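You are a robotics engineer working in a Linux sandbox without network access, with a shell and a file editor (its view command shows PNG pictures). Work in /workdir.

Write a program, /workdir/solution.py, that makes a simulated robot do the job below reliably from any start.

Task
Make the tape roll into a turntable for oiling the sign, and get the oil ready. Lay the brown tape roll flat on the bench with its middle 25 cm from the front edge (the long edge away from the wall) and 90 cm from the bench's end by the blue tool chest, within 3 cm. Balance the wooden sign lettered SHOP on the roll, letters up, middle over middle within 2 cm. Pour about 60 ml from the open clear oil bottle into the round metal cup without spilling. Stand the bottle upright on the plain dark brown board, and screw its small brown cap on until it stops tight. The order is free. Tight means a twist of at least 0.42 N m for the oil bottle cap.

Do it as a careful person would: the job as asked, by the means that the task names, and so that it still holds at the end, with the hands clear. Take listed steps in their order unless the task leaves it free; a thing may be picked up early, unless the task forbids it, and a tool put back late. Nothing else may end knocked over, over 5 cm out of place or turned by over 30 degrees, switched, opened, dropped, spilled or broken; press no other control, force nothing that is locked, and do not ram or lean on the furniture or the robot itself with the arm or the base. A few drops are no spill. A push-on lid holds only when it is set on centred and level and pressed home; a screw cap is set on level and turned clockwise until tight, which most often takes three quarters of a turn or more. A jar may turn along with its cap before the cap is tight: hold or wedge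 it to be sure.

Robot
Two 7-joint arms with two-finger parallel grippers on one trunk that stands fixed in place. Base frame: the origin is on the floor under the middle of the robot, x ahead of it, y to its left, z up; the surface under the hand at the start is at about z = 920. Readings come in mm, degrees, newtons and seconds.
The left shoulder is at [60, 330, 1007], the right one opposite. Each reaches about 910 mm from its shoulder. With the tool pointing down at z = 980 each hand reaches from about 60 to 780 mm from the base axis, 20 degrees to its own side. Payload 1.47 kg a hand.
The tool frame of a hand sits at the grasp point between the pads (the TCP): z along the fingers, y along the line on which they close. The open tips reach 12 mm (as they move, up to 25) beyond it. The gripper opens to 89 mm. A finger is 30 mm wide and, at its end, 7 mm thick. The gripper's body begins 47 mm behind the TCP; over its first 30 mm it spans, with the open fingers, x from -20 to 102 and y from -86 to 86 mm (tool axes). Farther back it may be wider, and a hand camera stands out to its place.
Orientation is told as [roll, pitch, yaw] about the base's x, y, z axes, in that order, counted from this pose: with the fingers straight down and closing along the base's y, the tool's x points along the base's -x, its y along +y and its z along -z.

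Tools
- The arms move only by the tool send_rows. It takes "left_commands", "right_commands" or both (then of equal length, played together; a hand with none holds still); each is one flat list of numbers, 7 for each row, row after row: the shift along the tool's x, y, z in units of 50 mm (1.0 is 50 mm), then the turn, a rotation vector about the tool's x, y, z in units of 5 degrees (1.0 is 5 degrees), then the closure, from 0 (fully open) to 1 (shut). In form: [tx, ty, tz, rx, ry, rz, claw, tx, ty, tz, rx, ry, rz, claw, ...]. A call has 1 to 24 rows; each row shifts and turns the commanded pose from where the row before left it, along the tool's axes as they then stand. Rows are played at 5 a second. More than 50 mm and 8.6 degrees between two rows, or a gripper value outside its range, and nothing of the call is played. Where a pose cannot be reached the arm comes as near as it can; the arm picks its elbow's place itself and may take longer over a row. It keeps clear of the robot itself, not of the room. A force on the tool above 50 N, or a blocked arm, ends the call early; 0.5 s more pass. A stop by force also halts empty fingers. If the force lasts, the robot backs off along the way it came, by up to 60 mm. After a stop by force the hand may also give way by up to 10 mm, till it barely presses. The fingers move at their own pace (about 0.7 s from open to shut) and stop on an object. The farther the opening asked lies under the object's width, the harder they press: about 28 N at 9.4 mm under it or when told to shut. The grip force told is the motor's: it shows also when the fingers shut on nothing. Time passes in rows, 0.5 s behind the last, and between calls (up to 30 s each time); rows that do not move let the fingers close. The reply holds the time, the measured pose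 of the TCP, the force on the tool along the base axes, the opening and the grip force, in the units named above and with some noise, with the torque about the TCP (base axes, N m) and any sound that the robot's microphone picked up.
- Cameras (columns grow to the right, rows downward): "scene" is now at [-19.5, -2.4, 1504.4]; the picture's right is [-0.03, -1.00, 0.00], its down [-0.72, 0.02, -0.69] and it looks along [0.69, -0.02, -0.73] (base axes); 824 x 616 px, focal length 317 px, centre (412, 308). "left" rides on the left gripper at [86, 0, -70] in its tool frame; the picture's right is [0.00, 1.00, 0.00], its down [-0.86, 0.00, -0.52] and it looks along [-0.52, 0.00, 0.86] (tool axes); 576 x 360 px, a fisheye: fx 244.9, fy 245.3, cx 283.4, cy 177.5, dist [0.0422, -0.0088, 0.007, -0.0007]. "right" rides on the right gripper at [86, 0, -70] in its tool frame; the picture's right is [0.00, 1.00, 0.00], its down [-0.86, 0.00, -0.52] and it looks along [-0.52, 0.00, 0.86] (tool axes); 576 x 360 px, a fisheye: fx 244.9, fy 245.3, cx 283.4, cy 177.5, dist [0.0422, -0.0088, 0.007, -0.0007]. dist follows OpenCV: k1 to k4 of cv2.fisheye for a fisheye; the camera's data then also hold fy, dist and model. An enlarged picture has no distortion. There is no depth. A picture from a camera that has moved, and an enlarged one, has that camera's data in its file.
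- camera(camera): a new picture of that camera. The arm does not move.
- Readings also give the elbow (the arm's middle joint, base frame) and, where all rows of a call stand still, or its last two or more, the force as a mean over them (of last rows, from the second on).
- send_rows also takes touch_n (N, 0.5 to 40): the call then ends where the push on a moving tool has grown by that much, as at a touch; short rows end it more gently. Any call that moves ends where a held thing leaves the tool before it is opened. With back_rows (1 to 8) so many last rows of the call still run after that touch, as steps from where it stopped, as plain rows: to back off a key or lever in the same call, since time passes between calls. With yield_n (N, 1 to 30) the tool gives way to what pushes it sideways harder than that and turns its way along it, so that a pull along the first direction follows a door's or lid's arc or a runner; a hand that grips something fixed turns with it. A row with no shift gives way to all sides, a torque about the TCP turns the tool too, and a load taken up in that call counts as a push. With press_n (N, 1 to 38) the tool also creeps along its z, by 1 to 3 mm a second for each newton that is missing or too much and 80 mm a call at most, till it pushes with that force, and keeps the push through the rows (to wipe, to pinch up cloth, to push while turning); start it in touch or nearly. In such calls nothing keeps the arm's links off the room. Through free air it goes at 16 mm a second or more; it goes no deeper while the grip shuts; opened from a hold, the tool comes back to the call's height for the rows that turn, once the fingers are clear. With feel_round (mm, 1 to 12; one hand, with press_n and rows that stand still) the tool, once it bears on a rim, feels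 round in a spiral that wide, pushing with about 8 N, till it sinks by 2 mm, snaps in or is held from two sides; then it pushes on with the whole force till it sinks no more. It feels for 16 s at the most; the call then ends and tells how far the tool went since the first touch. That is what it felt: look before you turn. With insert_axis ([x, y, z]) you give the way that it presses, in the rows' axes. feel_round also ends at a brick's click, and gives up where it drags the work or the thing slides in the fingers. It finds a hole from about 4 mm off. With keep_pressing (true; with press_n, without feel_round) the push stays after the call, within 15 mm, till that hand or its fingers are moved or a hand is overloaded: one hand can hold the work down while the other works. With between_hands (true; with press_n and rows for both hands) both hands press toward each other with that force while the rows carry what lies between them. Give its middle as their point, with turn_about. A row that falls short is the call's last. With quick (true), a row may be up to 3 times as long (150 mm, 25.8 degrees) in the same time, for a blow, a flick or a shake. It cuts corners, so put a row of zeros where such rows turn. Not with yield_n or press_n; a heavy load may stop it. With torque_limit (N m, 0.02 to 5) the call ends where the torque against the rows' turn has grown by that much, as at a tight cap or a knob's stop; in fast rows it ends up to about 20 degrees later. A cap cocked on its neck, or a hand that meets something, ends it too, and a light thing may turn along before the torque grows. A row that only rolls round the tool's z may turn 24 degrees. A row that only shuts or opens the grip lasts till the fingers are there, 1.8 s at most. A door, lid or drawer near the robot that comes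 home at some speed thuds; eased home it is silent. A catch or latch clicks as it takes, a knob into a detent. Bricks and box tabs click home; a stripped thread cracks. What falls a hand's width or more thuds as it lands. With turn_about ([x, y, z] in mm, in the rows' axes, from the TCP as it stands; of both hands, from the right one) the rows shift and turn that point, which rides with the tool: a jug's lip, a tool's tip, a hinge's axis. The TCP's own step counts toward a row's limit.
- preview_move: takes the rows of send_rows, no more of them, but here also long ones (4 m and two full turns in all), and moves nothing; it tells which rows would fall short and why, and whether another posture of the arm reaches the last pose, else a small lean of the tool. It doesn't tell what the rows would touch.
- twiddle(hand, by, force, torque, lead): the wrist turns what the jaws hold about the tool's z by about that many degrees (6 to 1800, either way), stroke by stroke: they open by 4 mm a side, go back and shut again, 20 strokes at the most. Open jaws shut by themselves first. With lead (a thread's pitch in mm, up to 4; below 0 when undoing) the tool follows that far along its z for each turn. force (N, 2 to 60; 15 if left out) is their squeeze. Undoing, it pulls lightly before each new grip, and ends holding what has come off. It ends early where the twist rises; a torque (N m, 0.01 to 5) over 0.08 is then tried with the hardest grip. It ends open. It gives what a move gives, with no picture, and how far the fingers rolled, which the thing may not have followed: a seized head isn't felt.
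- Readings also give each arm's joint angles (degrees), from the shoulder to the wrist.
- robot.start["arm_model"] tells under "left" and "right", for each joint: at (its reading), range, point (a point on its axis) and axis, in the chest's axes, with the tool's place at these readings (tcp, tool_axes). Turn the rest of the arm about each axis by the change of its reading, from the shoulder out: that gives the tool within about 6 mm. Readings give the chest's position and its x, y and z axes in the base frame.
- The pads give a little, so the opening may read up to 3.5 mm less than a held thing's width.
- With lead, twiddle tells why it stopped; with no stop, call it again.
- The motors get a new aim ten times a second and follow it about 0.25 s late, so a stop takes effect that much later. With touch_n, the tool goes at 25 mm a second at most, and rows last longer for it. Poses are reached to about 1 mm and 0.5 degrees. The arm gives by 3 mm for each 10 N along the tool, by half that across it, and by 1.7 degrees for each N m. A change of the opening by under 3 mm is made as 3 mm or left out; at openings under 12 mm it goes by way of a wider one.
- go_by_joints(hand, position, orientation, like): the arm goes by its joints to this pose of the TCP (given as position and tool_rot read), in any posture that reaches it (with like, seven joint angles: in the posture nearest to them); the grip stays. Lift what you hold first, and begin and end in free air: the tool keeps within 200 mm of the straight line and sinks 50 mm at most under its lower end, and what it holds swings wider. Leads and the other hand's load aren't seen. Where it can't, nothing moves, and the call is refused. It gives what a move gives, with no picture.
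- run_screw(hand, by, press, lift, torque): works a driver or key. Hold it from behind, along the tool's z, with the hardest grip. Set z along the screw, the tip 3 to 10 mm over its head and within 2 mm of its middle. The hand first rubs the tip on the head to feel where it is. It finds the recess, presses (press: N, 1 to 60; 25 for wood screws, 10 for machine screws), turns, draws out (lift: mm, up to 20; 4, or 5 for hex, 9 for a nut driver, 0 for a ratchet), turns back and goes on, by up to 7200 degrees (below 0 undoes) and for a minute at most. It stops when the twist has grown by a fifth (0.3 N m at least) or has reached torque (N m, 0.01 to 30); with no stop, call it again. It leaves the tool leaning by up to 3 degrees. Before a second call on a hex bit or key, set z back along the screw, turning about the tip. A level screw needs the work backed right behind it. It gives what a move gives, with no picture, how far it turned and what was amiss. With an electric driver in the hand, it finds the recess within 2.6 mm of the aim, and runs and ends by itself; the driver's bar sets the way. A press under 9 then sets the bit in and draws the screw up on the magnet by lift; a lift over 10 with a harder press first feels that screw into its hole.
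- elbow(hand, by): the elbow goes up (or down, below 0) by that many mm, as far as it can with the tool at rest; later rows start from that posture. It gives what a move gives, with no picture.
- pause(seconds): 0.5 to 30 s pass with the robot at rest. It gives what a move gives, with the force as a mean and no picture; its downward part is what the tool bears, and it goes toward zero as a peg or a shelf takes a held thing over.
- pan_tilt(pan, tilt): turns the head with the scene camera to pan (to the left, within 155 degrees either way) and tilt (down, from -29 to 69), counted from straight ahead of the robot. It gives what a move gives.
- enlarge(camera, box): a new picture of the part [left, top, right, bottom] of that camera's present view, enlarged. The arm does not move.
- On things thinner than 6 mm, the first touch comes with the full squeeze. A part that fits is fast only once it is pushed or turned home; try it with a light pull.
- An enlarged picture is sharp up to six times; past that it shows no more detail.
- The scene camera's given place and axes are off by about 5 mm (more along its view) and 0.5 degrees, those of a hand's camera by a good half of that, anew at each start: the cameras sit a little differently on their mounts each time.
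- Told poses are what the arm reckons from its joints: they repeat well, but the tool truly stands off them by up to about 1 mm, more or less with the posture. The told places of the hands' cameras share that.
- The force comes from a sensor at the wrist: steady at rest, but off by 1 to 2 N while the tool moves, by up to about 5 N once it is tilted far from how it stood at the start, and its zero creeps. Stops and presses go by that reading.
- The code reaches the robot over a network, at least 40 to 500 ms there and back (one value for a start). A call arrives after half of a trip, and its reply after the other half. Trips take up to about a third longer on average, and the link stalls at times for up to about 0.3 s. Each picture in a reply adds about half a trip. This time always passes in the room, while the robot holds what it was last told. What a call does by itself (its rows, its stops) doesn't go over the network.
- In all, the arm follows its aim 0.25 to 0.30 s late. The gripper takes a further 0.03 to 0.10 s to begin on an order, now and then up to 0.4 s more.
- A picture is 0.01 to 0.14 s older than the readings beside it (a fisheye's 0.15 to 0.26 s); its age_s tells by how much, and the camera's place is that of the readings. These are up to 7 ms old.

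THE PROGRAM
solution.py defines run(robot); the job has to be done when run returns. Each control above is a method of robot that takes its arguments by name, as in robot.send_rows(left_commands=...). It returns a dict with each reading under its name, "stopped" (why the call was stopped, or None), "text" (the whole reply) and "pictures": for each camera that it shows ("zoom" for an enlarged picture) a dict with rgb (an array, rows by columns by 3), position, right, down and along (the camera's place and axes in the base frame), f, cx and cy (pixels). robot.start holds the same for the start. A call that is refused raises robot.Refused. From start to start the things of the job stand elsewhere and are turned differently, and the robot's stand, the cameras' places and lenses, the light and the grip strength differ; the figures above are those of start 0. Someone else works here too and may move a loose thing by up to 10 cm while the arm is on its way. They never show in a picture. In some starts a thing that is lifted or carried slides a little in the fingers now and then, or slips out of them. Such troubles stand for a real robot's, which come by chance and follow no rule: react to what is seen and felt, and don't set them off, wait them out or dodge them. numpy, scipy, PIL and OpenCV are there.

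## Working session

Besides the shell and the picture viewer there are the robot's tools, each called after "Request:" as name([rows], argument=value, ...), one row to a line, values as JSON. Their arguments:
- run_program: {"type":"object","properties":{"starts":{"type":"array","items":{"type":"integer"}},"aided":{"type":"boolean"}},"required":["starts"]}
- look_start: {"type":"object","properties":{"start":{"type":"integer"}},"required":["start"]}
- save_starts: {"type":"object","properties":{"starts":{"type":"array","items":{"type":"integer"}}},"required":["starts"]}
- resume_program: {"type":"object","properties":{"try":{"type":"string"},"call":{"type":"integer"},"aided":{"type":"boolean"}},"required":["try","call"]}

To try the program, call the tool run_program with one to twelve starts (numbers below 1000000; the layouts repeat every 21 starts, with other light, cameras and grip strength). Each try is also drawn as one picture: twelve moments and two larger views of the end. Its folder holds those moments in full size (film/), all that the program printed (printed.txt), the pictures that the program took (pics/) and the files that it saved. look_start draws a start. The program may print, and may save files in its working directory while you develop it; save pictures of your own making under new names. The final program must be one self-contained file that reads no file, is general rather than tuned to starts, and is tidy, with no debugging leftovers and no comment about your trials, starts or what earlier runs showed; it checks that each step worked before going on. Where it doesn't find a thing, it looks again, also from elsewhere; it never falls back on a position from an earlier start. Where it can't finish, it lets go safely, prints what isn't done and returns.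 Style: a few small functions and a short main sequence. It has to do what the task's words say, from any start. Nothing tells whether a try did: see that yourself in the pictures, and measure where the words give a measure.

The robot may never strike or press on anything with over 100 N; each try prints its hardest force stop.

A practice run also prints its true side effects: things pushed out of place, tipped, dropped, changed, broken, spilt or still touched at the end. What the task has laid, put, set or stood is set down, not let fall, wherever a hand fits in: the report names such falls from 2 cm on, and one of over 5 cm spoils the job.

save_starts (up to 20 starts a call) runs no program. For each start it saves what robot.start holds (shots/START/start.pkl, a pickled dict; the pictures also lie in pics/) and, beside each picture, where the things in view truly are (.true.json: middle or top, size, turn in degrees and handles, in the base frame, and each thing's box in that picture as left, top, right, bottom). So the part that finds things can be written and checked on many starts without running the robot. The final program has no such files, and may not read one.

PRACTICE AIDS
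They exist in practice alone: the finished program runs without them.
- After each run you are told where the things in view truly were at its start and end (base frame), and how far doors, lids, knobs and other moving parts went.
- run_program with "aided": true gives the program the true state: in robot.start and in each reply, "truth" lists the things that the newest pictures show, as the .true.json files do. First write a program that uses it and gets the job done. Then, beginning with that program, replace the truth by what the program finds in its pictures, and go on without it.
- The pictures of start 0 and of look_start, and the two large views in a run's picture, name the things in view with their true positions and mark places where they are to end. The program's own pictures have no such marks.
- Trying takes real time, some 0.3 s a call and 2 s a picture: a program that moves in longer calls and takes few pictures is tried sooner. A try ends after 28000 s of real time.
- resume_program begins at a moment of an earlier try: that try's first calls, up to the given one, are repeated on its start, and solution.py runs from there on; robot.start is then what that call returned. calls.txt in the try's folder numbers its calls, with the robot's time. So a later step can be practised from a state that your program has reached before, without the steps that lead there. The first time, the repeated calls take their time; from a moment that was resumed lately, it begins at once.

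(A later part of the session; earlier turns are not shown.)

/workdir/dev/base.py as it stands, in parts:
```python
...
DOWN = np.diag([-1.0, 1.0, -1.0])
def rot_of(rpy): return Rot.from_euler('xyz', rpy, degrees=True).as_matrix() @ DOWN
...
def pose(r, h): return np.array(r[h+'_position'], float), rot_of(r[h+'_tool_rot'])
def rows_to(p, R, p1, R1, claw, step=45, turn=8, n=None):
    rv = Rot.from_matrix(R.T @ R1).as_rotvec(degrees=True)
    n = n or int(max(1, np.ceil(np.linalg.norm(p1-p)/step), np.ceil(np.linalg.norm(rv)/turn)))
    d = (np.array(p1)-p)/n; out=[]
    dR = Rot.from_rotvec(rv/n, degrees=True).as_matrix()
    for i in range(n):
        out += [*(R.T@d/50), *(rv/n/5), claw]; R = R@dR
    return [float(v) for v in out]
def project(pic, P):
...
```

Request:
run_program(starts=[0], aided=true)

```text
start 0: the program ran to its end; ended at 15 s after 16 calls; force stops 0; side effects: none; picture: runs/004_start0/film.png
truly, at the start (base frame, mm): tape roll middle [371.0, -196.0, 937.0], turned 95.0 degrees; bench wing top top [820.0, 130.0, 920.0], turned -90.0 degrees; engraved shop sign middle [751.0, -344.0, 929.0], turned -90.0 degrees; finishing oil bottle middle [692.0, -133.0, 1004.0], turned 15.0 degrees; oil cup middle [482.0, 329.0, 950.0], turned 3.0 degrees; walnut blank middle [675.0, 54.0, 929.0], turned 4.0 degrees; oil bottle cap middle [450.0, -60.0, 928.0], turned -90.0 degrees; sanding block middle [685.0, 255.0, 935.0], turned -18.0 degrees
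truly, at the end (base frame, mm): tape roll middle [371.0, -196.0, 937.0], turned 95.0 degrees; bench wing top top [820.0, 130.0, 920.0], turned -90.0 degrees; engraved shop sign middle [751.0, -344.0, 929.0], turned -90.0 degrees; finishing oil bottle middle [692.0, -133.0, 1004.0], turned 15.0 degrees; oil cup middle [482.0, 329.0, 950.0], turned 3.0 degrees; walnut blank middle [675.0, 54.0, 929.0], turned 4.0 degrees
s own
{'position': array([ -20.8,   -0. , 1502.3]), 'right': array([ 0., -1.,  0.]), 'down': array([-0.7427,  0.    , -0.6696]), 'along': array([ 0.6696,  0.    , -0.7427]), 'f': 633.2, 'cx': 412.0, 'cy': 308.0, 'age_s': 0.103, 'rgb': (616, 824, 3)}
{'position': array([ 138. ,  559.2, 1320.5]), 'right': array([-0.708 ,  0.7062,  0.0025]), 'down': array([0.6054, 0.605 , 0.5172]), 'along': array([ 0.3637,  0.3677, -0.8559]), 'f': 368.8, 'cx': 369.6, 'cy': 348.4, 'age_s': 0.22, 'rgb': (576, 576, 3)}
8.2 [0.2, 0.1, -0.1] [-0.02, 0.03, -0.01] [0.0, -0.1, 0.0]
9.8 [0.3, 0.1, -0.1] [-0.02, 0.04, -0.01] [0.0, 0.1, 0.0]
11.4 [0.3, 0.1, -0.1] [-0.02, 0.04, 0.0] [0.2, 0.0, -0.1]
13.0 [0.3, 0.1, -0.2] [-0.02, 0.05, -0.01] [-0.1, 0.1, 0.1]
14.6 [0.3, 0.3, 0.0] [-0.04, 0.04, -0.01] [0.0, 0.0, 0.0]
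time: 14.6
left_position: [199.6, 620.0, 1250.8]
left_tool_rot: [0.1, 0.0, 45.0]
left_ft_force: [0.3, 0.3, 0.0]
left_mean force: [0.28, 0.12, -0.09]
left_torque: [-0.04, 0.04, -0.01]
left_finger_gap: 88.7
left_grip_force: 0.0
left_joint angles: [24.1, -39.7, -42.4, 84.9, -30.9, 122.6, -163.9]
left_elbow: [-69.0, 427.1, 1256.9]
right_position: [199.7, -619.5, 1249.7]
right_tool_rot: [0.1, 0.0, -44.8]
right_ft_force: [0.0, 0.0, 0.0]
right_mean force: [0.02, 0.07, 0.0]
right_torque: [0.0, 0.0, 0.0]
right_finger_gap: 88.7
right_grip_force: 0.1
right_joint angles: [49.6, -55.0, -36.8, 81.8, -45.9, 136.9, -145.9]
right_elbow: [-55.7, -515.3, 1209.9]
chest position: [-0.1, -0.1, 1007.2]
chest axes: [[1.0, 0.0, 0.0], [0.0, 1.0, 0.0], [0.0, 0.0, 1.0]]
head pan, tilt: [0.0, 48.0]
{'stopped': None, 'text': 'every row is in reach', 'every row is in reach': '', 'truth': [{'name': 'tape roll', 'centre': [371.0, -196.0, 937.0], 'size': [72.0, 72.0, 35.0], 'yaw': 95.0, 'tilt': 0, 'foot_top_z': [920.0, 955.0]}, {'name': 'bench wing top', 'top': [820.0, 130.0, 920.0], 'size': [1200.0, 900.0], 'yaw': -90.0}, {'name': 'engraved shop sign', 'centre': [751.0, -344.0, 929.0], 'size': [190.0, 75.0, 18.0], 'yaw': -90.0, 'tilt': 0, 'foot_top_z': [920.0, 938.0]}, {'name': 'finishing oil bottle', 'centre': [692.0, -133.0, 1004.0], 'size': [62.0, 62.0, 168.0], 'yaw': 15.0, 'tilt': 0, 'foot_top_z': [920.0, 1088.0]}, {'name': 'oil cup', 'centre': [482.0, 329.0, 950.0], 'size': [104.0, 101.0, 60.0], 'yaw': 3.0, 'tilt': 0, 'foot_top_z': [920.0, 980.0]}, {'name': 'walnut blank', 'centre': [675.0, 54.0, 929.0], 'size': [150.0, 100.0, 18.0], 'yaw': 4.0, 'tilt': 0, 'foot_top_z': [920.0, 938.0]}], 'pictures': {}}
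```

```bash
cd /workdir/runs/004_start0; ls -R . | head -60; cat calls.txt; grep -v '^\[{' printed.txt | cut -c1-600 | sed -n 1,80p
```

```text
.:
calls.txt
film
film.png
pics
printed.txt
solution.py

./film:
00_0s.png
01_0s.png
02_5s.png
03_5s.png
04_5s.png
05_5s.png
06_5s.png
07_11s.png
08_11s.png
09_11s.png
10_15s.png
11_15s.png

./pics:
000_left.json
000_left.png
000_right.json
000_right.png
000_scene.json
000_scene.png
004_scene.json
004_scene.png
005_zoom.json
005_zoom.png
006_zoom.json
006_zoom.png
007_zoom.json
007_zoom.png
008_zoom.json
008_zoom.png
009_zoom.json
009_zoom.png
010_zoom.json
010_zoom.png
011_zoom.json
011_zoom.png
1 4.1 s send_rows
2 5.2 s pan_tilt
3 5.3 s camera
4 5.5 s enlarge
5 5.6 s enlarge
6 5.8 s enlarge
7 6.0 s enlarge
8 6.2 s enlarge
9 6.3 s enlarge
10 6.5 s enlarge
11 8.2 s pause
12 9.8 s pause
13 11.4 s pause
14 13.0 s pause
15 14.6 s pause
16 14.7 s preview_move
time: 4.1
left_position: [199.5, 620.3, 1250.9]
left_tool_rot: [0.1, 0.0, 45.0]
left_ft_force: [0.3, 0.0, 0.1]
left_torque: [0.0, 0.05, -0.01]
left_finger_gap: 88.7
left_grip_force: 0.0
left_joint angles: [24.2, -39.7, -42.5, 84.8, -30.9, 122.6, -163.9]
left_elbow: [-69.0, 427.1, 1256.9]
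right_position: [199.7, -619.5, 1249.7]
right_tool_rot: [0.1, 0.0, -44.8]
right_ft_force: [0.1, 0.1, -0.2]
right_torque: [-0.01, 0.01, -0.01]
right_finger_gap: 88.7
right_grip_force: 0.1
right_joint angles: [49.6, -55.0, -36.9, 81.8, -45.9, 136.9, -145.9]
right_elbow: [-55.7, -515.3, 1209.9]
left joints allow a turn about the tool's z of: [40.0, -360.0]
right joints allow a turn about the tool's z of: [360.0, -40.0]
chest position: [0.0, -0.1, 1007.2]
chest axes: [[1.0, 0.0001, -0.0001], [-0.0001, 1.0, 0.0], [0.0001, 0.0, 1.0]]
head pan, tilt: [-1.7, 46.5]
{'stopped': None, 'time': 4.1, 'left_position': [199.5, 620.3, 1250.9], 'left_tool_rot': [0.1, 0.0, 45.0], 'left_ft_force': [0.3, 0.0, 0.1], 'left_torque': [0.0, 0.05, -0.01], 'left_finger_gap': 88.7, 'left_grip_force': 0.0, 'left_joint angles': [24.2, -39.7, -42.5, 84.8, -30.9, 122.6, -163.9], 'left_elbow': [-69.0, 427.1, 1256.9], 'right_position': [199.7, -619.5, 1249.7], 'right_tool_rot': [0.1, 0.0, -44.8], 'right_ft_force': [0.1, 0.1, -0.2], 'right_torque': [-0.01, 0.01, -0.01], 'right_finger_gap': 88.7, 'right_grip_force': 0.1, 'right_joint angles': [49.6, -55.0, -36.9, 81.8, -45.9, 136.9
time: 5.2
left_position: [199.6, 620.0, 1250.8]
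left_tool_rot: [0.1, 0.0, 45.0]
left_ft_force: [0.3, 0.0, 0.0]
left_torque: [0.0, 0.04, -0.01]
left_finger_gap: 88.7
left_grip_force: 0.1
left_joint angles: [24.1, -39.7, -42.4, 84.9, -30.9, 122.6, -163.9]
left_elbow: [-69.0, 427.1, 1256.9]
right_position: [199.7, -619.5, 1249.7]
right_tool_rot: [0.1, 0.0, -44.8]
right_ft_force: [0.1, 0.1, 0.0]
right_torque: [-0.01, 0.01, 0.0]
right_finger_gap: 88.7
right_grip_force: 0.1
right_joint angles: [49.6, -55.0, -36.8, 81.8, -45.9, 136.9, -145.9]
right_elbow: [-55.7, -515.3, 1209.9]
chest position: [-0.1, -0.1, 1007.2]
chest axes: [[1.0, 0.0, 0.0], [0.0, 1.0, 0.0], [0.0, 0.0, 1.0]]
head pan, tilt: [0.0, 48.0] []
tape roll {'position': array([ -20.8,   -0. , 1502.3]), 'right': array([ 0., -1.,  0.]), 'down': array([-0.7427,  0.    , -0.6696]), 'along': array([ 0.6696,  0.    , -0.7427]), 'f': 1912.2, 'cx': -131.5, 'cy': 66.4, 'age_s': 0.128, 'rgb': (616, 824, 3)}
engraved shop sign {'position': array([ -20.8,   -0. , 1502.3]), 'right': array([ 0., -1.,  0.]), 'down': array([-0.7427,  0.    , -0.6696]), 'along': array([ 0.6696,  0.    , -0.7427]), 'f': 1912.2, 'cx': -282.5, 'cy': 694.5, 'age_s': 0.135, 'rgb': (616, 824, 3)}
finishing oil bottle {'position': array([ -20.8,   -0. , 1502.3]), 'right': array([ 0., -1.,  0.]), 'down': array([-0.7427,  0.    , -0.6696]), 'along': array([ 0.6696,  0.    , -0.7427]), 'f': 1912.2, 'cx': 116.1, 'cy': 754.9, 'age_s': 0.125, 'rgb': (616, 824, 3)}
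oil cup {'position': array([ -20.8,   -0. , 1502.3]), 'right': array([ 0., -1.,  0.]), 'down': array([-0.7427,  0.    , -0.6696]), 'along': array([ 0.6696,  0.    , -0.7427]), 'f': 1912.2, 'cx': 1257.5, 'cy': 320.1, 'age_s': 0.129, 'rgb': (616, 824, 3)}
walnut blank {'position': array([ -20.8,   -0. , 1502.3]), 'right': array([ 0., -1.,  0.]), 'down': array([-0.7427,  0.    , -0.6696]), 'along': array([ 0.6696,  0.    , -0.7427]), 'f': 1912.2, 'cx': 532.8, 'cy': 597.9, 'age_s': 0.133, 'rgb': (616, 824, 3)}
6.04 times; it has an f, cx and cy of its own
{'position': array([ -20.8,   -0. , 1502.3]), 'right': array([ 0., -1.,  0.]), 'down': array([-0.7427,  0.    , -0.6696]), 'along': array([ 0.6696,  0.    , -0.7427]), 'f': 633.2, 'cx': 412.0, 'cy': 308.0, 'age_s': 0.103, 'rgb': (616, 824, 3)}
{'position': array([ 138. ,  559.2, 1320.5]), 'right': array([-0.708 ,  0.7062,  0.0025]), 'down': array([0.6054, 0.605 , 0.5172]), 'along': array([ 0.3637,  0.3677, -0.8559]), 'f': 368.8, 'cx': 369.6, 'cy': 348.4, 'age_s': 0.22, 'rgb': (576, 576, 3)}
8.2 [0.2, 0.1, -0.1] [-0.02, 0.03, -0.01] [0.0, -0.1, 0.0]
9.8 [0.3, 0.1, -0.1] [-0.02, 0.04, -0.01] [0.0, 0.1, 0.0]
11.4 [0.3, 0.1, -0.1] [-0.02, 0.04, 0.0] [0.2, 0.0, -0.1]
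13.0 [0.3, 0.1, -0.2] [-0.02, 0.05, -0.01] [-0.1, 0.1, 0.1]
14.6 [0.3, 0.3, 0.0] [-0.04, 0.04, -0.01] [0.0, 0.0, 0.0]
time: 14.6
left_position: [199.6, 620.0, 1250.8]
left_tool_rot: [0.1, 0.0, 45.0]
left_ft_force: [0.3, 0.3, 0.0]
left_mean force: [0.28, 0.12, -0.09]
left_torque: [-0.04, 0.04, -0.01]
left_finger_gap: 88.7
left_grip_force: 0.0
left_joint angles: [24.1, -39.7, -42.4, 84.9, -30.9, 122.6, -163.9]
left_elbow: [-69.0, 427.1, 1256.9]
right_position: [199.7, -619.5, 1249.7]
right_tool_rot: [0.1, 0.0, -44.8]
right_ft_force: [0.0, 0.0, 0.0]
right_mean force: [0.02, 0.07, 0.0]
right_torque: [0.0, 0.0, 0.0]
right_finger_gap: 88.7
right_grip_force: 0.1
right_joint angles: [49.6, -55.0, -36.8, 81.8, -45.9, 136.9, -145.9]
right_elbow: [-55.7, -515.3, 1209.9]
chest position: [-0.1, -0.1, 1007.2]
chest axes: [[1.0, 0.0, 0.0], [0.0, 1.0, 0.0], [0.0, 0.0, 1.0]]
head pan, tilt: [0.0, 48.0]
{'stopped': None, 'text': 'every row is in reach', 'every row is in reach': '', 'truth': [{'name': 'tape roll', 'centre': [371.0, -196.0, 937.0], 'size': [72.0, 72.0, 35.0], 'yaw': 95.0, 'tilt': 0, 'foot_top_z': [920.0, 955.0]}, {'name': 'bench wing top', 'top': [820.0, 130.0, 920.0], 'size': [1200.0, 900.0], 'yaw': -90.0}, {'name': 'engraved shop sign', 'centre': [751.0, -344.0, 929.0], 'size': [190.0, 75.0, 18.0], 'yaw': -90.0, 'tilt': 0, 'foot_top_z': [920.0, 938.0]}, {'name': 'finishing oil bottle', 'centre': [692.0, -133.0, 1004.0], 'size': [62.0, 62.0, 168.0], 'yaw': 15.0, 'tilt': 0, 'fo
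```

```bash
cd /workdir; cat > dev/mont.py <<'EOF'
import sys, cv2, numpy as np
def mont(files, out, cols=2, w=824):
    ims=[]
    for f in files:
        im = cv2.imread(f) if isinstance(f,str) else f
        im = cv2.resize(im,(w,int(round(im.shape[0]*w/im.shape[1]))),interpolation=cv2.INTER_AREA)
        if isinstance(f,str): cv2.putText(im,f.split('/')[-1],(4,14),0,0.45,(0,255,255),1)
        ims.append(im)
    rows=[]
    for i in range(0,len(ims),cols):
        g=ims[i:i+cols]; h=max(x.shape[0] for x in g)
        g=[np.pad(x,((0,h-x.shape[0]),(0,0),(0,0))) for x in g]
        while len(g)<cols: g.append(np.zeros_like(g[0]))
        rows.append(np.hstack(g))
    cv2.imwrite(out,np.vstack(rows))
if __name__=='__main__':
    mont(sys.argv[4:], sys.argv[1], int(sys.argv[2]), int(sys.argv[3]))
EOF
cd runs/004_start0/pics; python3 /workdir/dev/mont.py /workdir/pics/a.png 2 824 004_scene.png 010_zoom.png 007_zoom.png 008_zoom.png
```

```text
(no output)
```

View /workdir/pics/a.png

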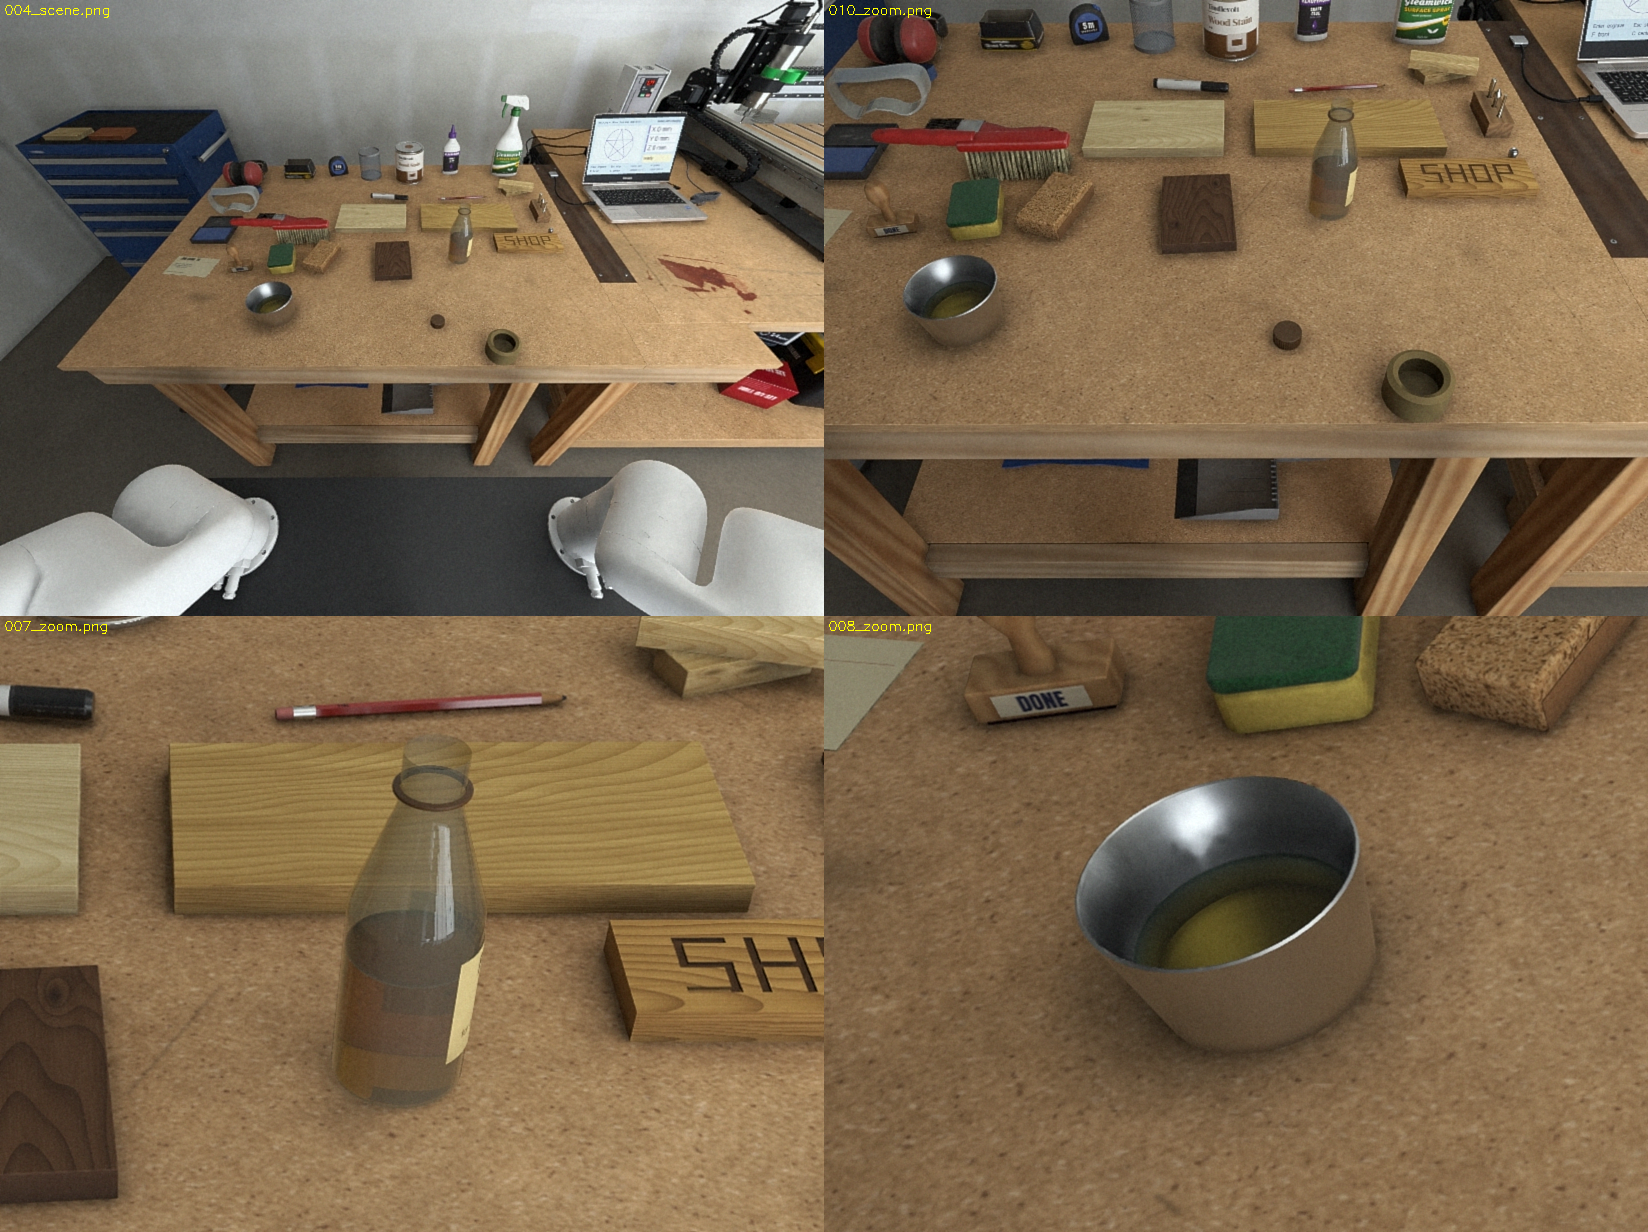

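View /workdir/runs/004_start0/film.png

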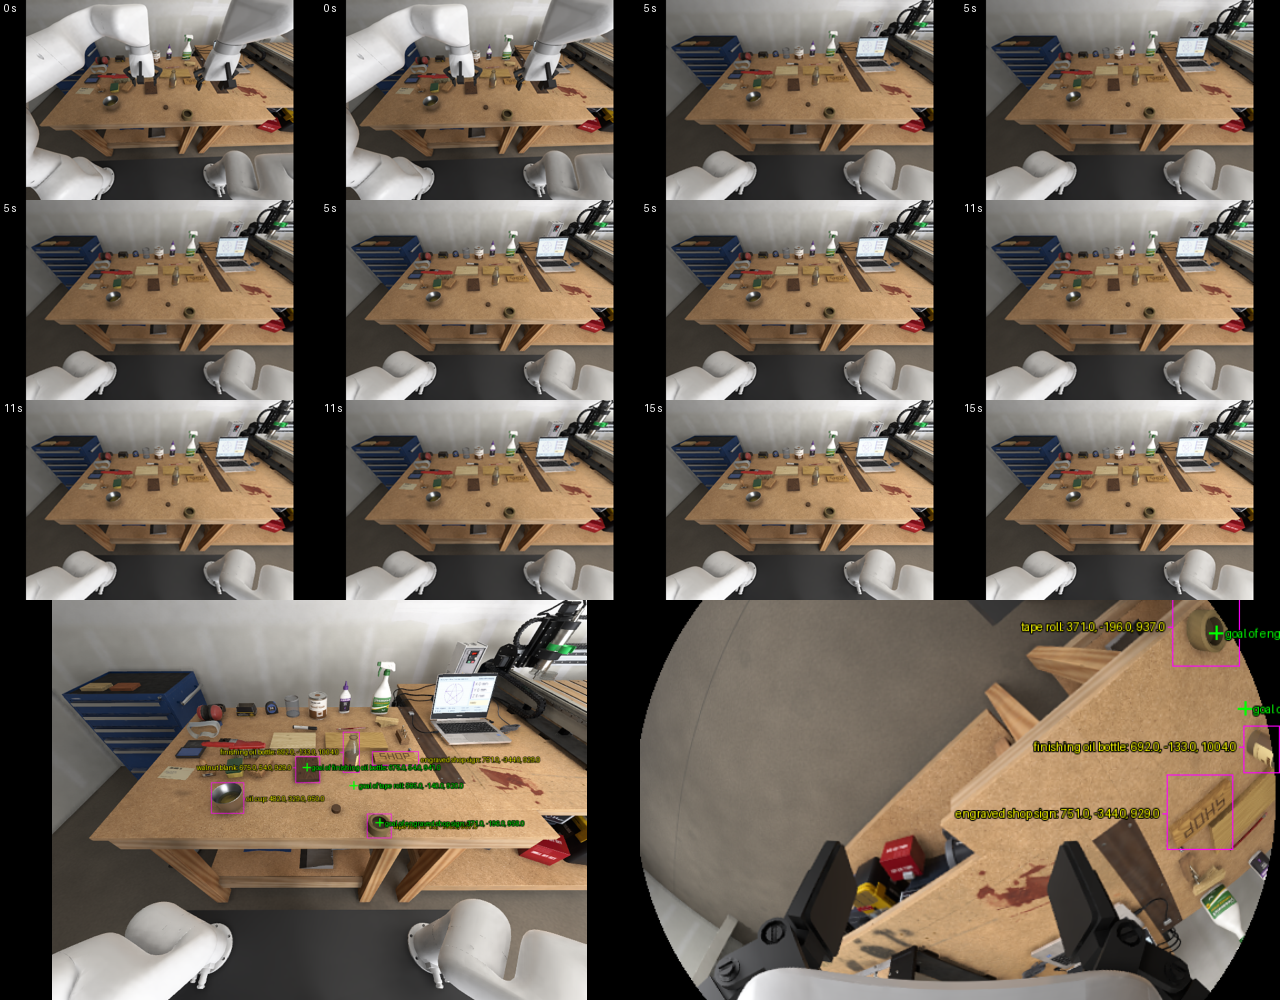

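```bash
cd /workdir; cat >> dev/base.py <<'EOF'
def rays(pic, uv):
    uv = np.atleast_2d(np.asarray(uv,float))
    x = (uv[:,0]-pic['cx'])/pic['f']; y=(uv[:,1]-pic['cy'])/pic.get('fy',pic['f']); z=np.ones_like(x)
    if pic.get('model')=='fisheye':
        td=np.hypot(x,y)+1e-9; t=td.copy(); k=pic['dist']
        for _ in range(8): t=td/(1+k[0]*t**2+k[1]*t**4+k[2]*t**6+k[3]*t**8)
        x,y,z = x*np.sin(t)/td, y*np.sin(t)/td, np.cos(t)
    d = np.outer(x,pic['right'])+np.outer(y,pic['down'])+np.outer(z,pic['along'])
    return d/np.linalg.norm(d,axis=1,keepdims=True)
def on_plane(pic, uv, z):
    d=rays(pic,uv); return pic['position']+d*((z-pic['position'][2])/d[:,2])[:,None]
def ortho(pic, c, half, z, res=1.0):
    xs=np.arange(half[0],-half[0]-1e-6,-res)+c[0]; ys=np.arange(half[1],-half[1]-1e-6,-res)+c[1]
    X,Y=np.meshgrid(xs,ys,indexing='ij')
    uv=project(pic,np.stack([X.ravel(),Y.ravel(),np.full(X.size,z)],1)).astype(np.float32).reshape(*X.shape,2)
    return cv2.remap(pic['rgb'],uv[...,0],uv[...,1],cv2.INTER_LINEAR)
EOF
cat > dev/io_.py <<'EOF'
import json, cv2, numpy as np
def load(f):
    f=f.replace('.png','').replace('.json','')
    d=json.load(open(f+'.json')); d={k:(np.array(v) if isinstance(v,list) else v) for k,v in d.items()}
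    d['rgb']=cv2.imread(f+'.png')[...,::-1].copy(); return d
EOF
cd dev; python3 -c "
from base import *; from io_ import load
p=load('../runs/004_start0/pics/004_scene')
print(on_plane(p,[(58,367),(780,368),(188,220),(250,166)],920))
p=load('../runs/004_start0/pics/007_zoom')
# bottle profile on the vertical plane through its axis facing the camera
c=np.array([692,-133,920.]); v=c-p['position']; v[2]=0; v/=np.linalg.norm(v); s=np.array([v[1],-v[0],0])
zs=np.arange(200,-30,-0.25); ss=np.arange(-50,50,0.25)
P=c+ss[None,:,None]*s+zs[:,None,None]*np.array([0,0,1.])
uv=project(p,P.reshape(-1,3)).astype(np.float32).reshape(len(zs),len(ss),2)
im=cv2.remap(p['rgb'],uv[...,0],uv[...,1],cv2.INTER_CUBIC)[...,::-1].copy()
for z in range(0,200,10):
    y=int((200-z)*4); cv2.line(im,(0,y),(30,y),(0,255,255),1); cv2.putText(im,str(z),(32,y+4),0,.4,(0,255,255))
for x in range(-40,41,10): cv2.line(im,(200+x*4,0),(200+x*4,20),(0,255,255),1)
p=load('../runs/004_start0/pics/008_zoom')
o=ortho(p,(482,329),(115,80),980,0.25)[...,::-1][:920]
cv2.imwrite('../pics/a.png',np.hstack([im,o]))
"
```

```text
[[ 335.76517065  750.54719685  920.        ]
 [ 333.32712446 -778.33223798  920.        ]
 [ 895.7140697   740.20897997  920.        ]
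 [1299.07731694  673.53669921  920.        ]]
```

View /workdir/pics/a.png

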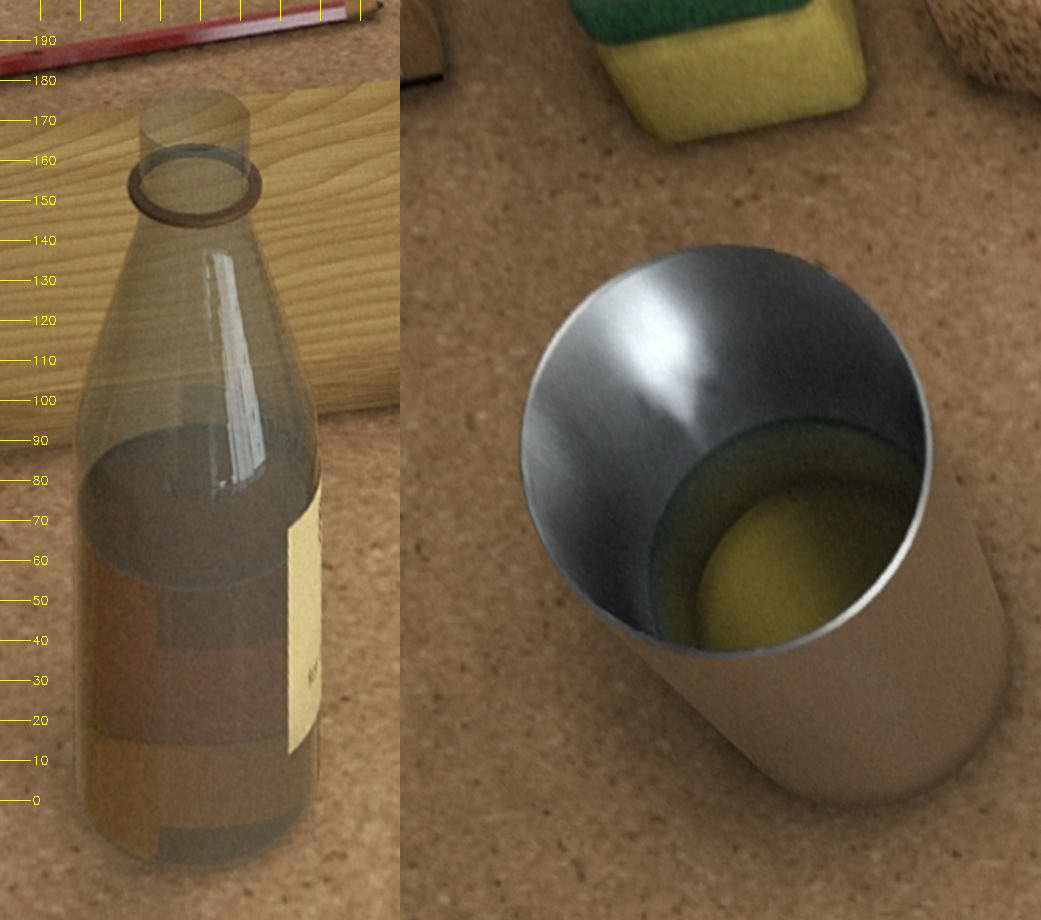

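```bash
cd /workdir; cat >> dev/base.py <<'EOF'
def side(az, pitch=0, roll=0):
    a,p = np.radians([az,pitch])
    z=np.array([np.cos(p)*np.cos(a),np.cos(p)*np.sin(a),-np.sin(p)]); x=np.array([np.sin(p)*np.cos(a),np.sin(p)*np.sin(a),np.cos(p)])
    return Rot.from_rotvec(roll*np.array([np.cos(a),np.sin(a),0]),degrees=True).as_matrix()@np.stack([x,np.cross(z,x),z],1)
class Kin:
    def __init__(s, start, hand):
        m=start['arm_model'][hand]; o=np.array(start['chest position'])
        s.at=np.array(m['at']); s.rng=np.array(m['range']); s.pt=np.array(m['point'])+o; s.ax=np.array(m['axis']); s.ax/=np.linalg.norm(s.ax,axis=1,keepdims=True)
        s.tcp=np.array(m['tcp'])+o; s.R=Rot.from_matrix(np.array(m['tool_axes']).T).as_matrix()
    def fk(s,q):
        R=np.eye(3); t=np.zeros(3); P=[];A=[]
        Rs=Rot.from_rotvec(s.ax*(q-s.at)[:,None],degrees=True).as_matrix()
        for i in range(7):
            P.append(R@s.pt[i]+t); A.append(R@s.ax[i])
            t=t+R@(s.pt[i]-Rs[i]@s.pt[i]); R=R@Rs[i]
        return R@s.tcp+t, R@s.R, np.array(P), np.array(A)
    def ik(s,p,R,q,it=60):
        q=np.array(q,float)
        for _ in range(it):
            p0,R0,P,A=s.fk(q)
            e=np.r_[(p-p0)/300, Rot.from_matrix(R@R0.T).as_rotvec()]
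            if np.linalg.norm(e)<1e-3: return q
            J=np.vstack([np.cross(A,p0-P).T/300,A.T])
            dq=np.degrees(J.T@np.linalg.solve(J@J.T+1e-3*np.eye(6),e))
            q=np.clip(q+dq*min(1,20/np.abs(dq).max()),s.rng[:,0]+3,s.rng[:,1]-3)
        return None
EOF
cd dev; python3 -c "
from base import *
d=pickle.load(open('../shots/0/start.pkl','rb'))
k=Kin(d,'left')
np.set_printoptions(precision=0,suppress=True,linewidth=200)
print(k.fk(np.array([24.1, -39.7, -42.4, 84.9, -30.9, 122.6, -163.9]))[:2])
for p in [(692,-133),(412,-115),(301,66),(312,157),(550,252),(450,0),(753,-25),(460,158)]:
  for az in (0,-30,-60,-90,-120):
    q=k.ik(np.array([*p,995.]),side(az,0),[20,0,0,50,0,-30,0])
    if q is not None: print(p,az,q,k.fk(q)[2][3],k.fk(q)[2][4])
    else: print(p,az,None)
"
```

```text
(array([ 199.,  620., 1251.]), array([[-1., -1., -0.],
       [-1.,  1.,  0.],
       [-0.,  0., -1.]]))
(692, -133) 0 None
(692, -133) -30 [ 30.  55.  17.  87.  12. -54. -21.] [ 285.  183. 1135.] [465. -33. 924.]
(692, -133) -60 [ 22.  62.   1.  70. -49. -53.  34.] [ 321.  222. 1100.] [606. 102. 932.]
(692, -133) -90 None
(692, -133) -120 None
(412, -115) 0 [ 65.  47.  17. 101.  72. -92. -35.] [ 153.   99. 1171.] [ 165. -159.  933.]
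(412, -115) -30 [ 28.  42.  46. 131.  30. -92. -33.] [ 241.  191. 1199.] [177. -27. 931.]
(412, -115) -60 [ 30.  29.  16. 141. -16. -78.  -5.] [ 214.  224. 1239.] [283.  96. 919.]
(412, -115) -90 [ 35.  38.  -8. 118. -62. -83.  23.] [ 246.  210. 1206.] [442. 132. 925.]
(412, -115) -120 [ 25.  59.   1.  73. -93. -92.  48.] [ 310.  209. 1114.] [585.  70. 944.]
(301, 66) 0 [-31. -42. 125. 150. 107. -58. -11.] [-107.  182. 1204.] [ 54.  52. 920.]
(301, 66) -30 None
(301, 66) -60 None
(301, 66) -90 None
(301, 66) -120 None
(312, 157) 0 [-17. -45. 120. 170. 105. -49.   3.] [-144.  221. 1195.] [ 65. 161. 919.]
(312, 157) -30 None
(312, 157) -60 None
(312, 157) -90 None
(312, 157) -120 None
(550, 252) 0 [ 14.  23.   4. 154.  18. -88.  -3.] [ 216.  287. 1257.] [303. 249. 919.]
(550, 252) -30 None
(550, 252) -60 [-11.  37. -11. 121. -78. -92.  24.] [ 272.  381. 1209.] [453. 481. 925.]
(550, 252) -90 None
(550, 252) -120 None
(450, 0) 0 None
(450, 0) -30 [ 20.  28.  32. 150.  18. -90. -15.] [ 217.  243. 1245.] [226. 106. 922.]
(450, 0) -60 [ 31.  26.  -9. 147. -37. -86.   8.] [ 214.  246. 1248.] [335. 219. 920.]
(450, 0) -90 [ 23.  38. -13. 118. -75. -92.  25.] [ 269.  254. 1205.] [482. 247. 926.]
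(450, 0) -120 None
(753, -25) 0 [ 33.  66.  19.  63.  46. -61. -49.] [ 292.  160. 1083.] [506. -82. 945.]
(753, -25) -30 [ 23.  52.   4.  91.  -6. -53.   0.] [ 302.  225. 1145.] [539.  99. 919.]
(753, -25) -60 [ 14.  73. -11.  45. -60. -59.  58.] [ 349.  268. 1044.] [685. 221. 954.]
(753, -25) -90 None
(753, -25) -120 None
(460, 158) 0 None
(460, 158) -30 None
(460, 158) -60 None
(460, 158) -90 [ -14.   39.    4.  116. -100.  -92.   25.] [ 278.  379. 1203.] [492. 405. 926.]
(460, 158) -120 None
```

```bash
cd /workdir/dev; python3 -c "
from base import *
d=pickle.load(open('../shots/0/start.pkl','rb'))
np.set_printoptions(precision=2,suppress=True,linewidth=200)
for h in ('left','right'):
    k=Kin(d,h)
    for a in k.fk(np.zeros(7)): print(a)
"
```

```text
[ -41.13  329.85 1889.49]
[[-1.  0.  0.]
 [-0. -1. -0.]
 [ 0. -0.  1.]]
[[  59.9   329.9  1007.2 ]
 [  59.9   329.9  1007.2 ]
 [  59.93  329.91 1300.2 ]
 [ 112.41  329.88 1300.19]
 [  34.88  329.87 1642.64]
 [  34.88  329.87 1642.64]
 [ -41.13  329.87 1739.69]]
[[ 0.  0. -1.]
 [-0.  1.  0.]
 [-0. -0. -1.]
 [-0.  1.  0.]
 [-0.  0. -1.]
 [-0.  1.  0.]
 [-0.  0. -1.]]
[ -41.13 -330.03 1889.41]
[[-1.  0.  0.]
 [-0. -1.  0.]
 [ 0.  0.  1.]]
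[[  59.9  -330.1  1007.2 ]
 [  59.9  -330.1  1007.2 ]
 [  59.91 -330.11 1300.14]
 [ 112.43 -330.08 1300.17]
 [  34.9  -330.06 1642.62]
 [  34.9  -330.06 1642.62]
 [ -41.13 -330.03 1739.61]]
[[ 0.  0.  1.]
 [-0.  1.  0.]
 [ 0. -0.  1.]
 [ 0.  1. -0.]
 [ 0.  0.  1.]
 [ 0.  1. -0.]
 [ 0.  0.  1.]]
```

```bash
cd /workdir/dev; cat > aik.py <<'EOF'
from base import *
def Rz(a): c,s=np.cos(a),np.sin(a); return np.array([[c,-s,0],[s,c,0],[0,0,1.]])
def Ry(a): c,s=np.cos(a),np.sin(a); return np.array([[c,0,s],[0,1.,0],[-s,0,c]])
E=np.array([52.5,0,293]); F=np.array([-77.5,0,342.5]); T=np.array([-76,0,247.]); R0=np.diag([-1,-1,1.])
RNG=np.array([[-175,175],[-116,118],[-175,175],[-3,181],[-175,175],[-95,178],[-175,175]])
def frame(a,b):
    a=a/np.linalg.norm(a); c=np.cross(a,b); c/=np.linalg.norm(c); return np.stack([a,c,np.cross(a,c)],1)
def sols(hand,p,R,q7s=range(-170,171,10)):
    s=-1 if hand=='left' else 1; S=np.array([60,-330*s,1007.]); out=[]
    for q7 in q7s:
        R6=R@R0@Rz(-s*np.radians(q7)); W=p-R6@T; a6=R6[:,1]; d=np.linalg.norm(W-S); n=(W-S)/d
        c=(d*d-E@E-F@F)/(2*np.linalg.norm(E)*np.linalg.norm(F))
        if abs(c)>1: continue
        q4=np.arccos(c)+np.arctan2(E[0],E[2])-np.arctan2(F[0],F[2])
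        v=E+Ry(q4)@F; u0=Ry(q4)[:,2]; c=u0@v/d; sn=np.sqrt(1-c*c)
        e1=a6-n*(n@a6); m=np.linalg.norm(e1); e1/=m; cs=-c*(n@a6)/(sn*m)
        if abs(cs)>1: continue
        for sg in (1,-1):
            u=c*n+sn*(cs*e1+sg*np.sqrt(1-cs*cs)*np.cross(n,e1))
            R3=frame(n,u)@frame(v,u0).T; M=(R3@Ry(q4)).T@R6
            q5=np.arctan2(-M[0,1],M[1,1]); q6=np.arctan2(-M[2,0],M[2,2])
            for g in (1,-1):
                q2=g*np.arccos(np.clip(R3[2,2],-1,1)); q1=np.arctan2(g*R3[1,2],g*R3[0,2]); q3=np.arctan2(g*R3[2,1],-g*R3[2,0])
                q=np.r_[np.degrees([s*q1,q2,s*q3,q4,s*q5,q6]),q7]
                mar=np.minimum(q-RNG[:,0],RNG[:,1]-q).min()
                if mar>0: out.append((q,mar,S+R3@E,W))
    return out
if __name__=='__main__':
    np.set_printoptions(precision=0,suppress=True,linewidth=200)
    for p in [(692,-133),(412,-115),(301,66),(312,157),(550,252),(450,0),(753,-25),(460,158)]:
      for az in (0,-30,-60,-90,-120):
        ss=[x for x in sols('left',np.array([*p,995.]),side(az,12)) if x[3][2]>1030 and x[2][2]>1100]
        ss.sort(key=lambda x:-min(x[1],(x[2][2]-1050)/4)+abs(x[0][0])/100+abs(x[0][2])/100)
        print(p,az,len(ss),*(ss[0][0],round(ss[0][1]),*ss[0][2:]) if ss else '')
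EOF
python3 aik.py
```

```text
(692, -133) 0 10 [  35.   41.   15.   81. -111.   52.  120.] 55 [ 242.  187. 1194.] [ 458.  -67. 1084.]
(692, -133) -30 26 [  -3.   49.   52.   87. -152.   30.  120.] 23 [ 303.  299. 1176.] [ 523.   41. 1084.]
(692, -133) -60 15 [  36.   37.   -6.   85.  122.   35. -130.] 45 [ 239.  205. 1209.] [ 526.   38. 1094.]
(692, -133) -90 6 [   8.   54.   26.   64.   69.   54. -110.] 64 [ 319.  269. 1141.] [ 621.  103. 1072.]
(692, -133) -120 0
(412, -115) 0 12 [  10.   28.   71.  124. -108.   92.  130.] 45 [ 202.  253. 1257.] [ 181.  -57. 1094.]
(412, -115) -30 30 [ -31.   27.   95.  140. -137.   60.  130.] 38 [ 199.  353. 1269.] [ 241.   51. 1094.]
(412, -115) -60 28 [ -38.  -45.   84.  141.  154.   51. -120.] 21 [ -66.  164. 1219.] [ 238.   54. 1084.]
(412, -115) -90 18 [ -68.  -24.   97.  133.  118.   77. -130.] 45 [  60.  193. 1271.] [ 354.  116. 1094.]
(412, -115) -120 12 [  22.   22.    6.  108.   78.   82. -130.] 45 [ 206.  265. 1258.] [ 477.  115. 1094.]
(301, 66) 0 12 [ 37. -38.  45. 164. -71.  53. 130.] 17 [ -84.  393. 1260.] [  70.  124. 1094.]
(301, 66) -30 26 [  17.  -63.   49.  167. -155.    6. -160.] 14 [-186.  365. 1171.] [  92.  157. 1116.]
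(301, 66) -60 23 [ 72. -59. -41. 169. 164.  11. 160.] 11 [  19.  561. 1191.] [ 210.  275. 1116.]
(301, 66) -90 14 [  56.  -43.  -41.  167.   76.   47. -130.] 14 [  -6.  491. 1248.] [ 243.  297. 1094.]
(301, 66) -120 14 [  89.  -27.  -76.  144.   51.   75. -130.] 37 [ 109.  453. 1274.] [ 366.  296. 1094.]
(312, 157) 0 1 [ -0. -72.  84. 159. 163. -21. -80.] 12 [-216.  276. 1105.] [  68.   82. 1033.]
(312, 157) -30 12 [  29.  -76.   34.  179.  174.    2. -140.] 1 [-195.  436. 1119.] [  89.  229. 1103.]
(312, 157) -60 0
(312, 157) -90 12 [ -35.  -28.   18.  162.   73.  100. -140.] 19 [  -8.  262. 1289.] [ 263.  386. 1103.]
(312, 157) -120 16 [  79.  -29.  -81.  142.   39.   86. -130.] 39 [  84.  472. 1268.] [ 377.  387. 1094.]
(550, 252) 0 27 [  75.  -37.  -64.  154. -152.   48.  130.] 23 [  66.  493. 1256.] [ 319.  310. 1094.]
(550, 252) -30 27 [ -42.  -19.   40.  152.  133.   52. -140.] 29 [  40.  266. 1297.] [ 327.  324. 1103.]
(550, 252) -60 14 [  69.   40.  -95.  139.  112.  108. -130.] 42 [ 176.  177. 1235.] [ 384.  423. 1094.]
(550, 252) -90 10 [ -50.   24.   36.  111.   60.   86. -130.] 45 [ 185.  432. 1257.] [ 492.  483. 1094.]
(550, 252) -120 8 [ -23.   43.   12.   75.   48.  117. -130.] 45 [ 283.  412. 1186.] [ 615.  482. 1094.]
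(450, 0) 0 18 [ -34.   30.  101.  143. -116.   87.  130.] 38 [ 201.  364. 1267.] [ 219.   58. 1094.]
(450, 0) -30 30 [ 112.  -35.  -68.  151. -151.   49.  130.] 24 [ 161.  453. 1258.] [ 279.  166. 1094.]
(450, 0) -60 29 [ -19.  -18.   49.  149.  136.   51. -140.] 32 [  17.  274. 1296.] [ 293.  174. 1103.]
(450, 0) -90 14 [ -66.   42.   94.  137.   68.   32. -130.] 44 [ 188.  485. 1227.] [ 392.  231. 1094.]
(450, 0) -120 10 [ -12.   24.   29.  109.   62.   87. -130.] 45 [ 223.  339. 1256.] [ 515.  230. 1094.]
(753, -25) 0 15 [  35.   37.   -3.   85. -116.   35.  130.] 45 [ 240.  208. 1210.] [ 522.   33. 1094.]
(753, -25) -30 26 [  74.   57.  -64.   88.  155.   30. -110.] 20 [ 176.   95. 1148.] [ 513.   31. 1072.]
(753, -25) -60 12 [  38.   41.  -27.   85.  119.   53. -120.] 55 [ 253.  208. 1198.] [ 579.  144. 1084.]
(753, -25) -90 0
(753, -25) -120 0
(460, 158) 0 30 [  15.  -28.   20.  160. -125.   38.  150.] 21 [ -35.  338. 1289.] [ 232.  196. 1111.]
(460, 158) -30 27 [  -2.  -33.   25.  162.  157.   35. -150.] 18 [ -58.  304. 1279.] [ 244.  239. 1111.]
(460, 158) -60 16 [  29.  -22.  -28.  156.  101.   52. -140.] 25 [  14.  384. 1296.] [ 303.  332. 1103.]
(460, 158) -90 16 [  87.  -25.  -90.  137.   60.   66. -130.] 44 [ 107.  458. 1272.] [ 402.  389. 1094.]
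(460, 158) -120 11 [ -44.   29.   45.  109.   45.   96. -130.] 45 [ 211.  426. 1245.] [ 525.  388. 1094.]
```

```bash
cd /workdir; cat >> dev/base.py <<'EOF'
def lean(az, pitch):
    return Rot.from_euler('yz',[-(90-pitch),az],degrees=True).as_matrix()@DOWN
class H:
    def __init__(s,robot): s.robot=robot; s.r=robot.start; s.claw={'left':0,'right':0}; s.truth={}; s.upd(robot.start)
    def upd(s,r):
        if 'left_position' in r: s.r=r
        for t in r.get('truth',[]): s.truth[t['name']]=t
        return r
    def move(s,h,p=None,R=None,claw=None,step=45,turn=8,n=None,**kw):
        p0,R0=pose(s.r,h)
        if claw is not None: s.claw[h]=claw
        rows=rows_to(p0,R0,p0 if p is None else np.array(p,float),R0 if R is None else R,s.claw[h],step,turn,n)
        for i in range(0,len(rows),168):
            r=s.upd(s.robot.send_rows(**{h+'_commands':rows[i:i+168]},**kw))
            if r['stopped']: print('STOPPED',r['stopped']); break
        s.show(h); return r
    def show(s,h):
        r=s.r; print(h,r['time'],*[r.get(h+'_'+k) for k in('position','tool_rot','ft_force','mean force','torque','finger_gap','grip_force','joint angles')], [l for l in r['text'].split('\n') if not l.startswith(('left_','right_','time','chest','head','left joints','right joints'))])
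    def zoom(s,P,half=70,cam='scene'):
        if not hasattr(s,'sc') or cam!='scene': pic=s.upd(s.robot.camera(camera=cam))['pictures'][cam]
        else: pic=s.sc
        if cam=='scene': s.sc=pic
        u,v=project(pic,np.array(P,float))[0]; Hh,W=pic['rgb'].shape[:2]
        u=np.clip(u,half,W-half); v=np.clip(v,half*.75,Hh-half*.75)
        return s.upd(s.robot.enlarge(camera=cam,box=[int(u-half),int(v-half*.75),int(u+half),int(v+half*.75)]))['pictures']['zoom']
    def cam(s,c): return s.upd(s.robot.camera(camera=c))['pictures'][c]
    def at(s,n): return np.array(s.truth[n]['centre'])
EOF
cat dev/base.py > solution.py; cat >> solution.py <<'EOF'
def run(robot):
    h=H(robot)
    h.move('right',[200,-620,1250],rot_of([0,0,-45]))
    h.move('left',[200,620,1250],rot_of([0,0,45]))
    h.upd(robot.pan_tilt(pan=0,tilt=48)); h.cam('scene')
    b=h.at('finishing oil bottle'); c=h.at('oil cup')
    h.zoom(b)
    R=lean(-60,40); f=np.array([np.cos(np.radians(-60)),np.sin(np.radians(-60)),0])
    g=np.array([b[0],b[1],995])-6*f
    h.move('left',g-120*R[:,2]+[0,0,120],R)
    h.cam('left')
    h.move('left',g-120*R[:,2],R)
    h.cam('left')
    h.move('left',g-50*R[:,2],R,step=25)
    h.cam('left'); h.zoom(b,100)
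    h.move('left',g,R,step=10,touch_n=3)
    h.cam('left'); h.zoom(b,100)
    s=np.cross([0,0,1],f)
    # look from the side with the right hand
    h.move('right',b-230*s+[0,0,120],lean(30,50))
    h.cam('right'); h.zoom(b,140,'right')
    h.move('left',claw=1)
    h.upd(robot.pause(seconds=2)); h.show('left')
    h.zoom(b,140,'right'); h.cam('left')
    print(h.truth['finishing oil bottle'])
    h.move('left',g+[0,0,30],R,step=10)
    for i in range(4): h.upd(robot.pause(seconds=2)); h.show('left')
    h.zoom(b,140,'right'); h.cam('left')
    print(h.truth['finishing oil bottle'])
EOF
```

```text
(no output)
```

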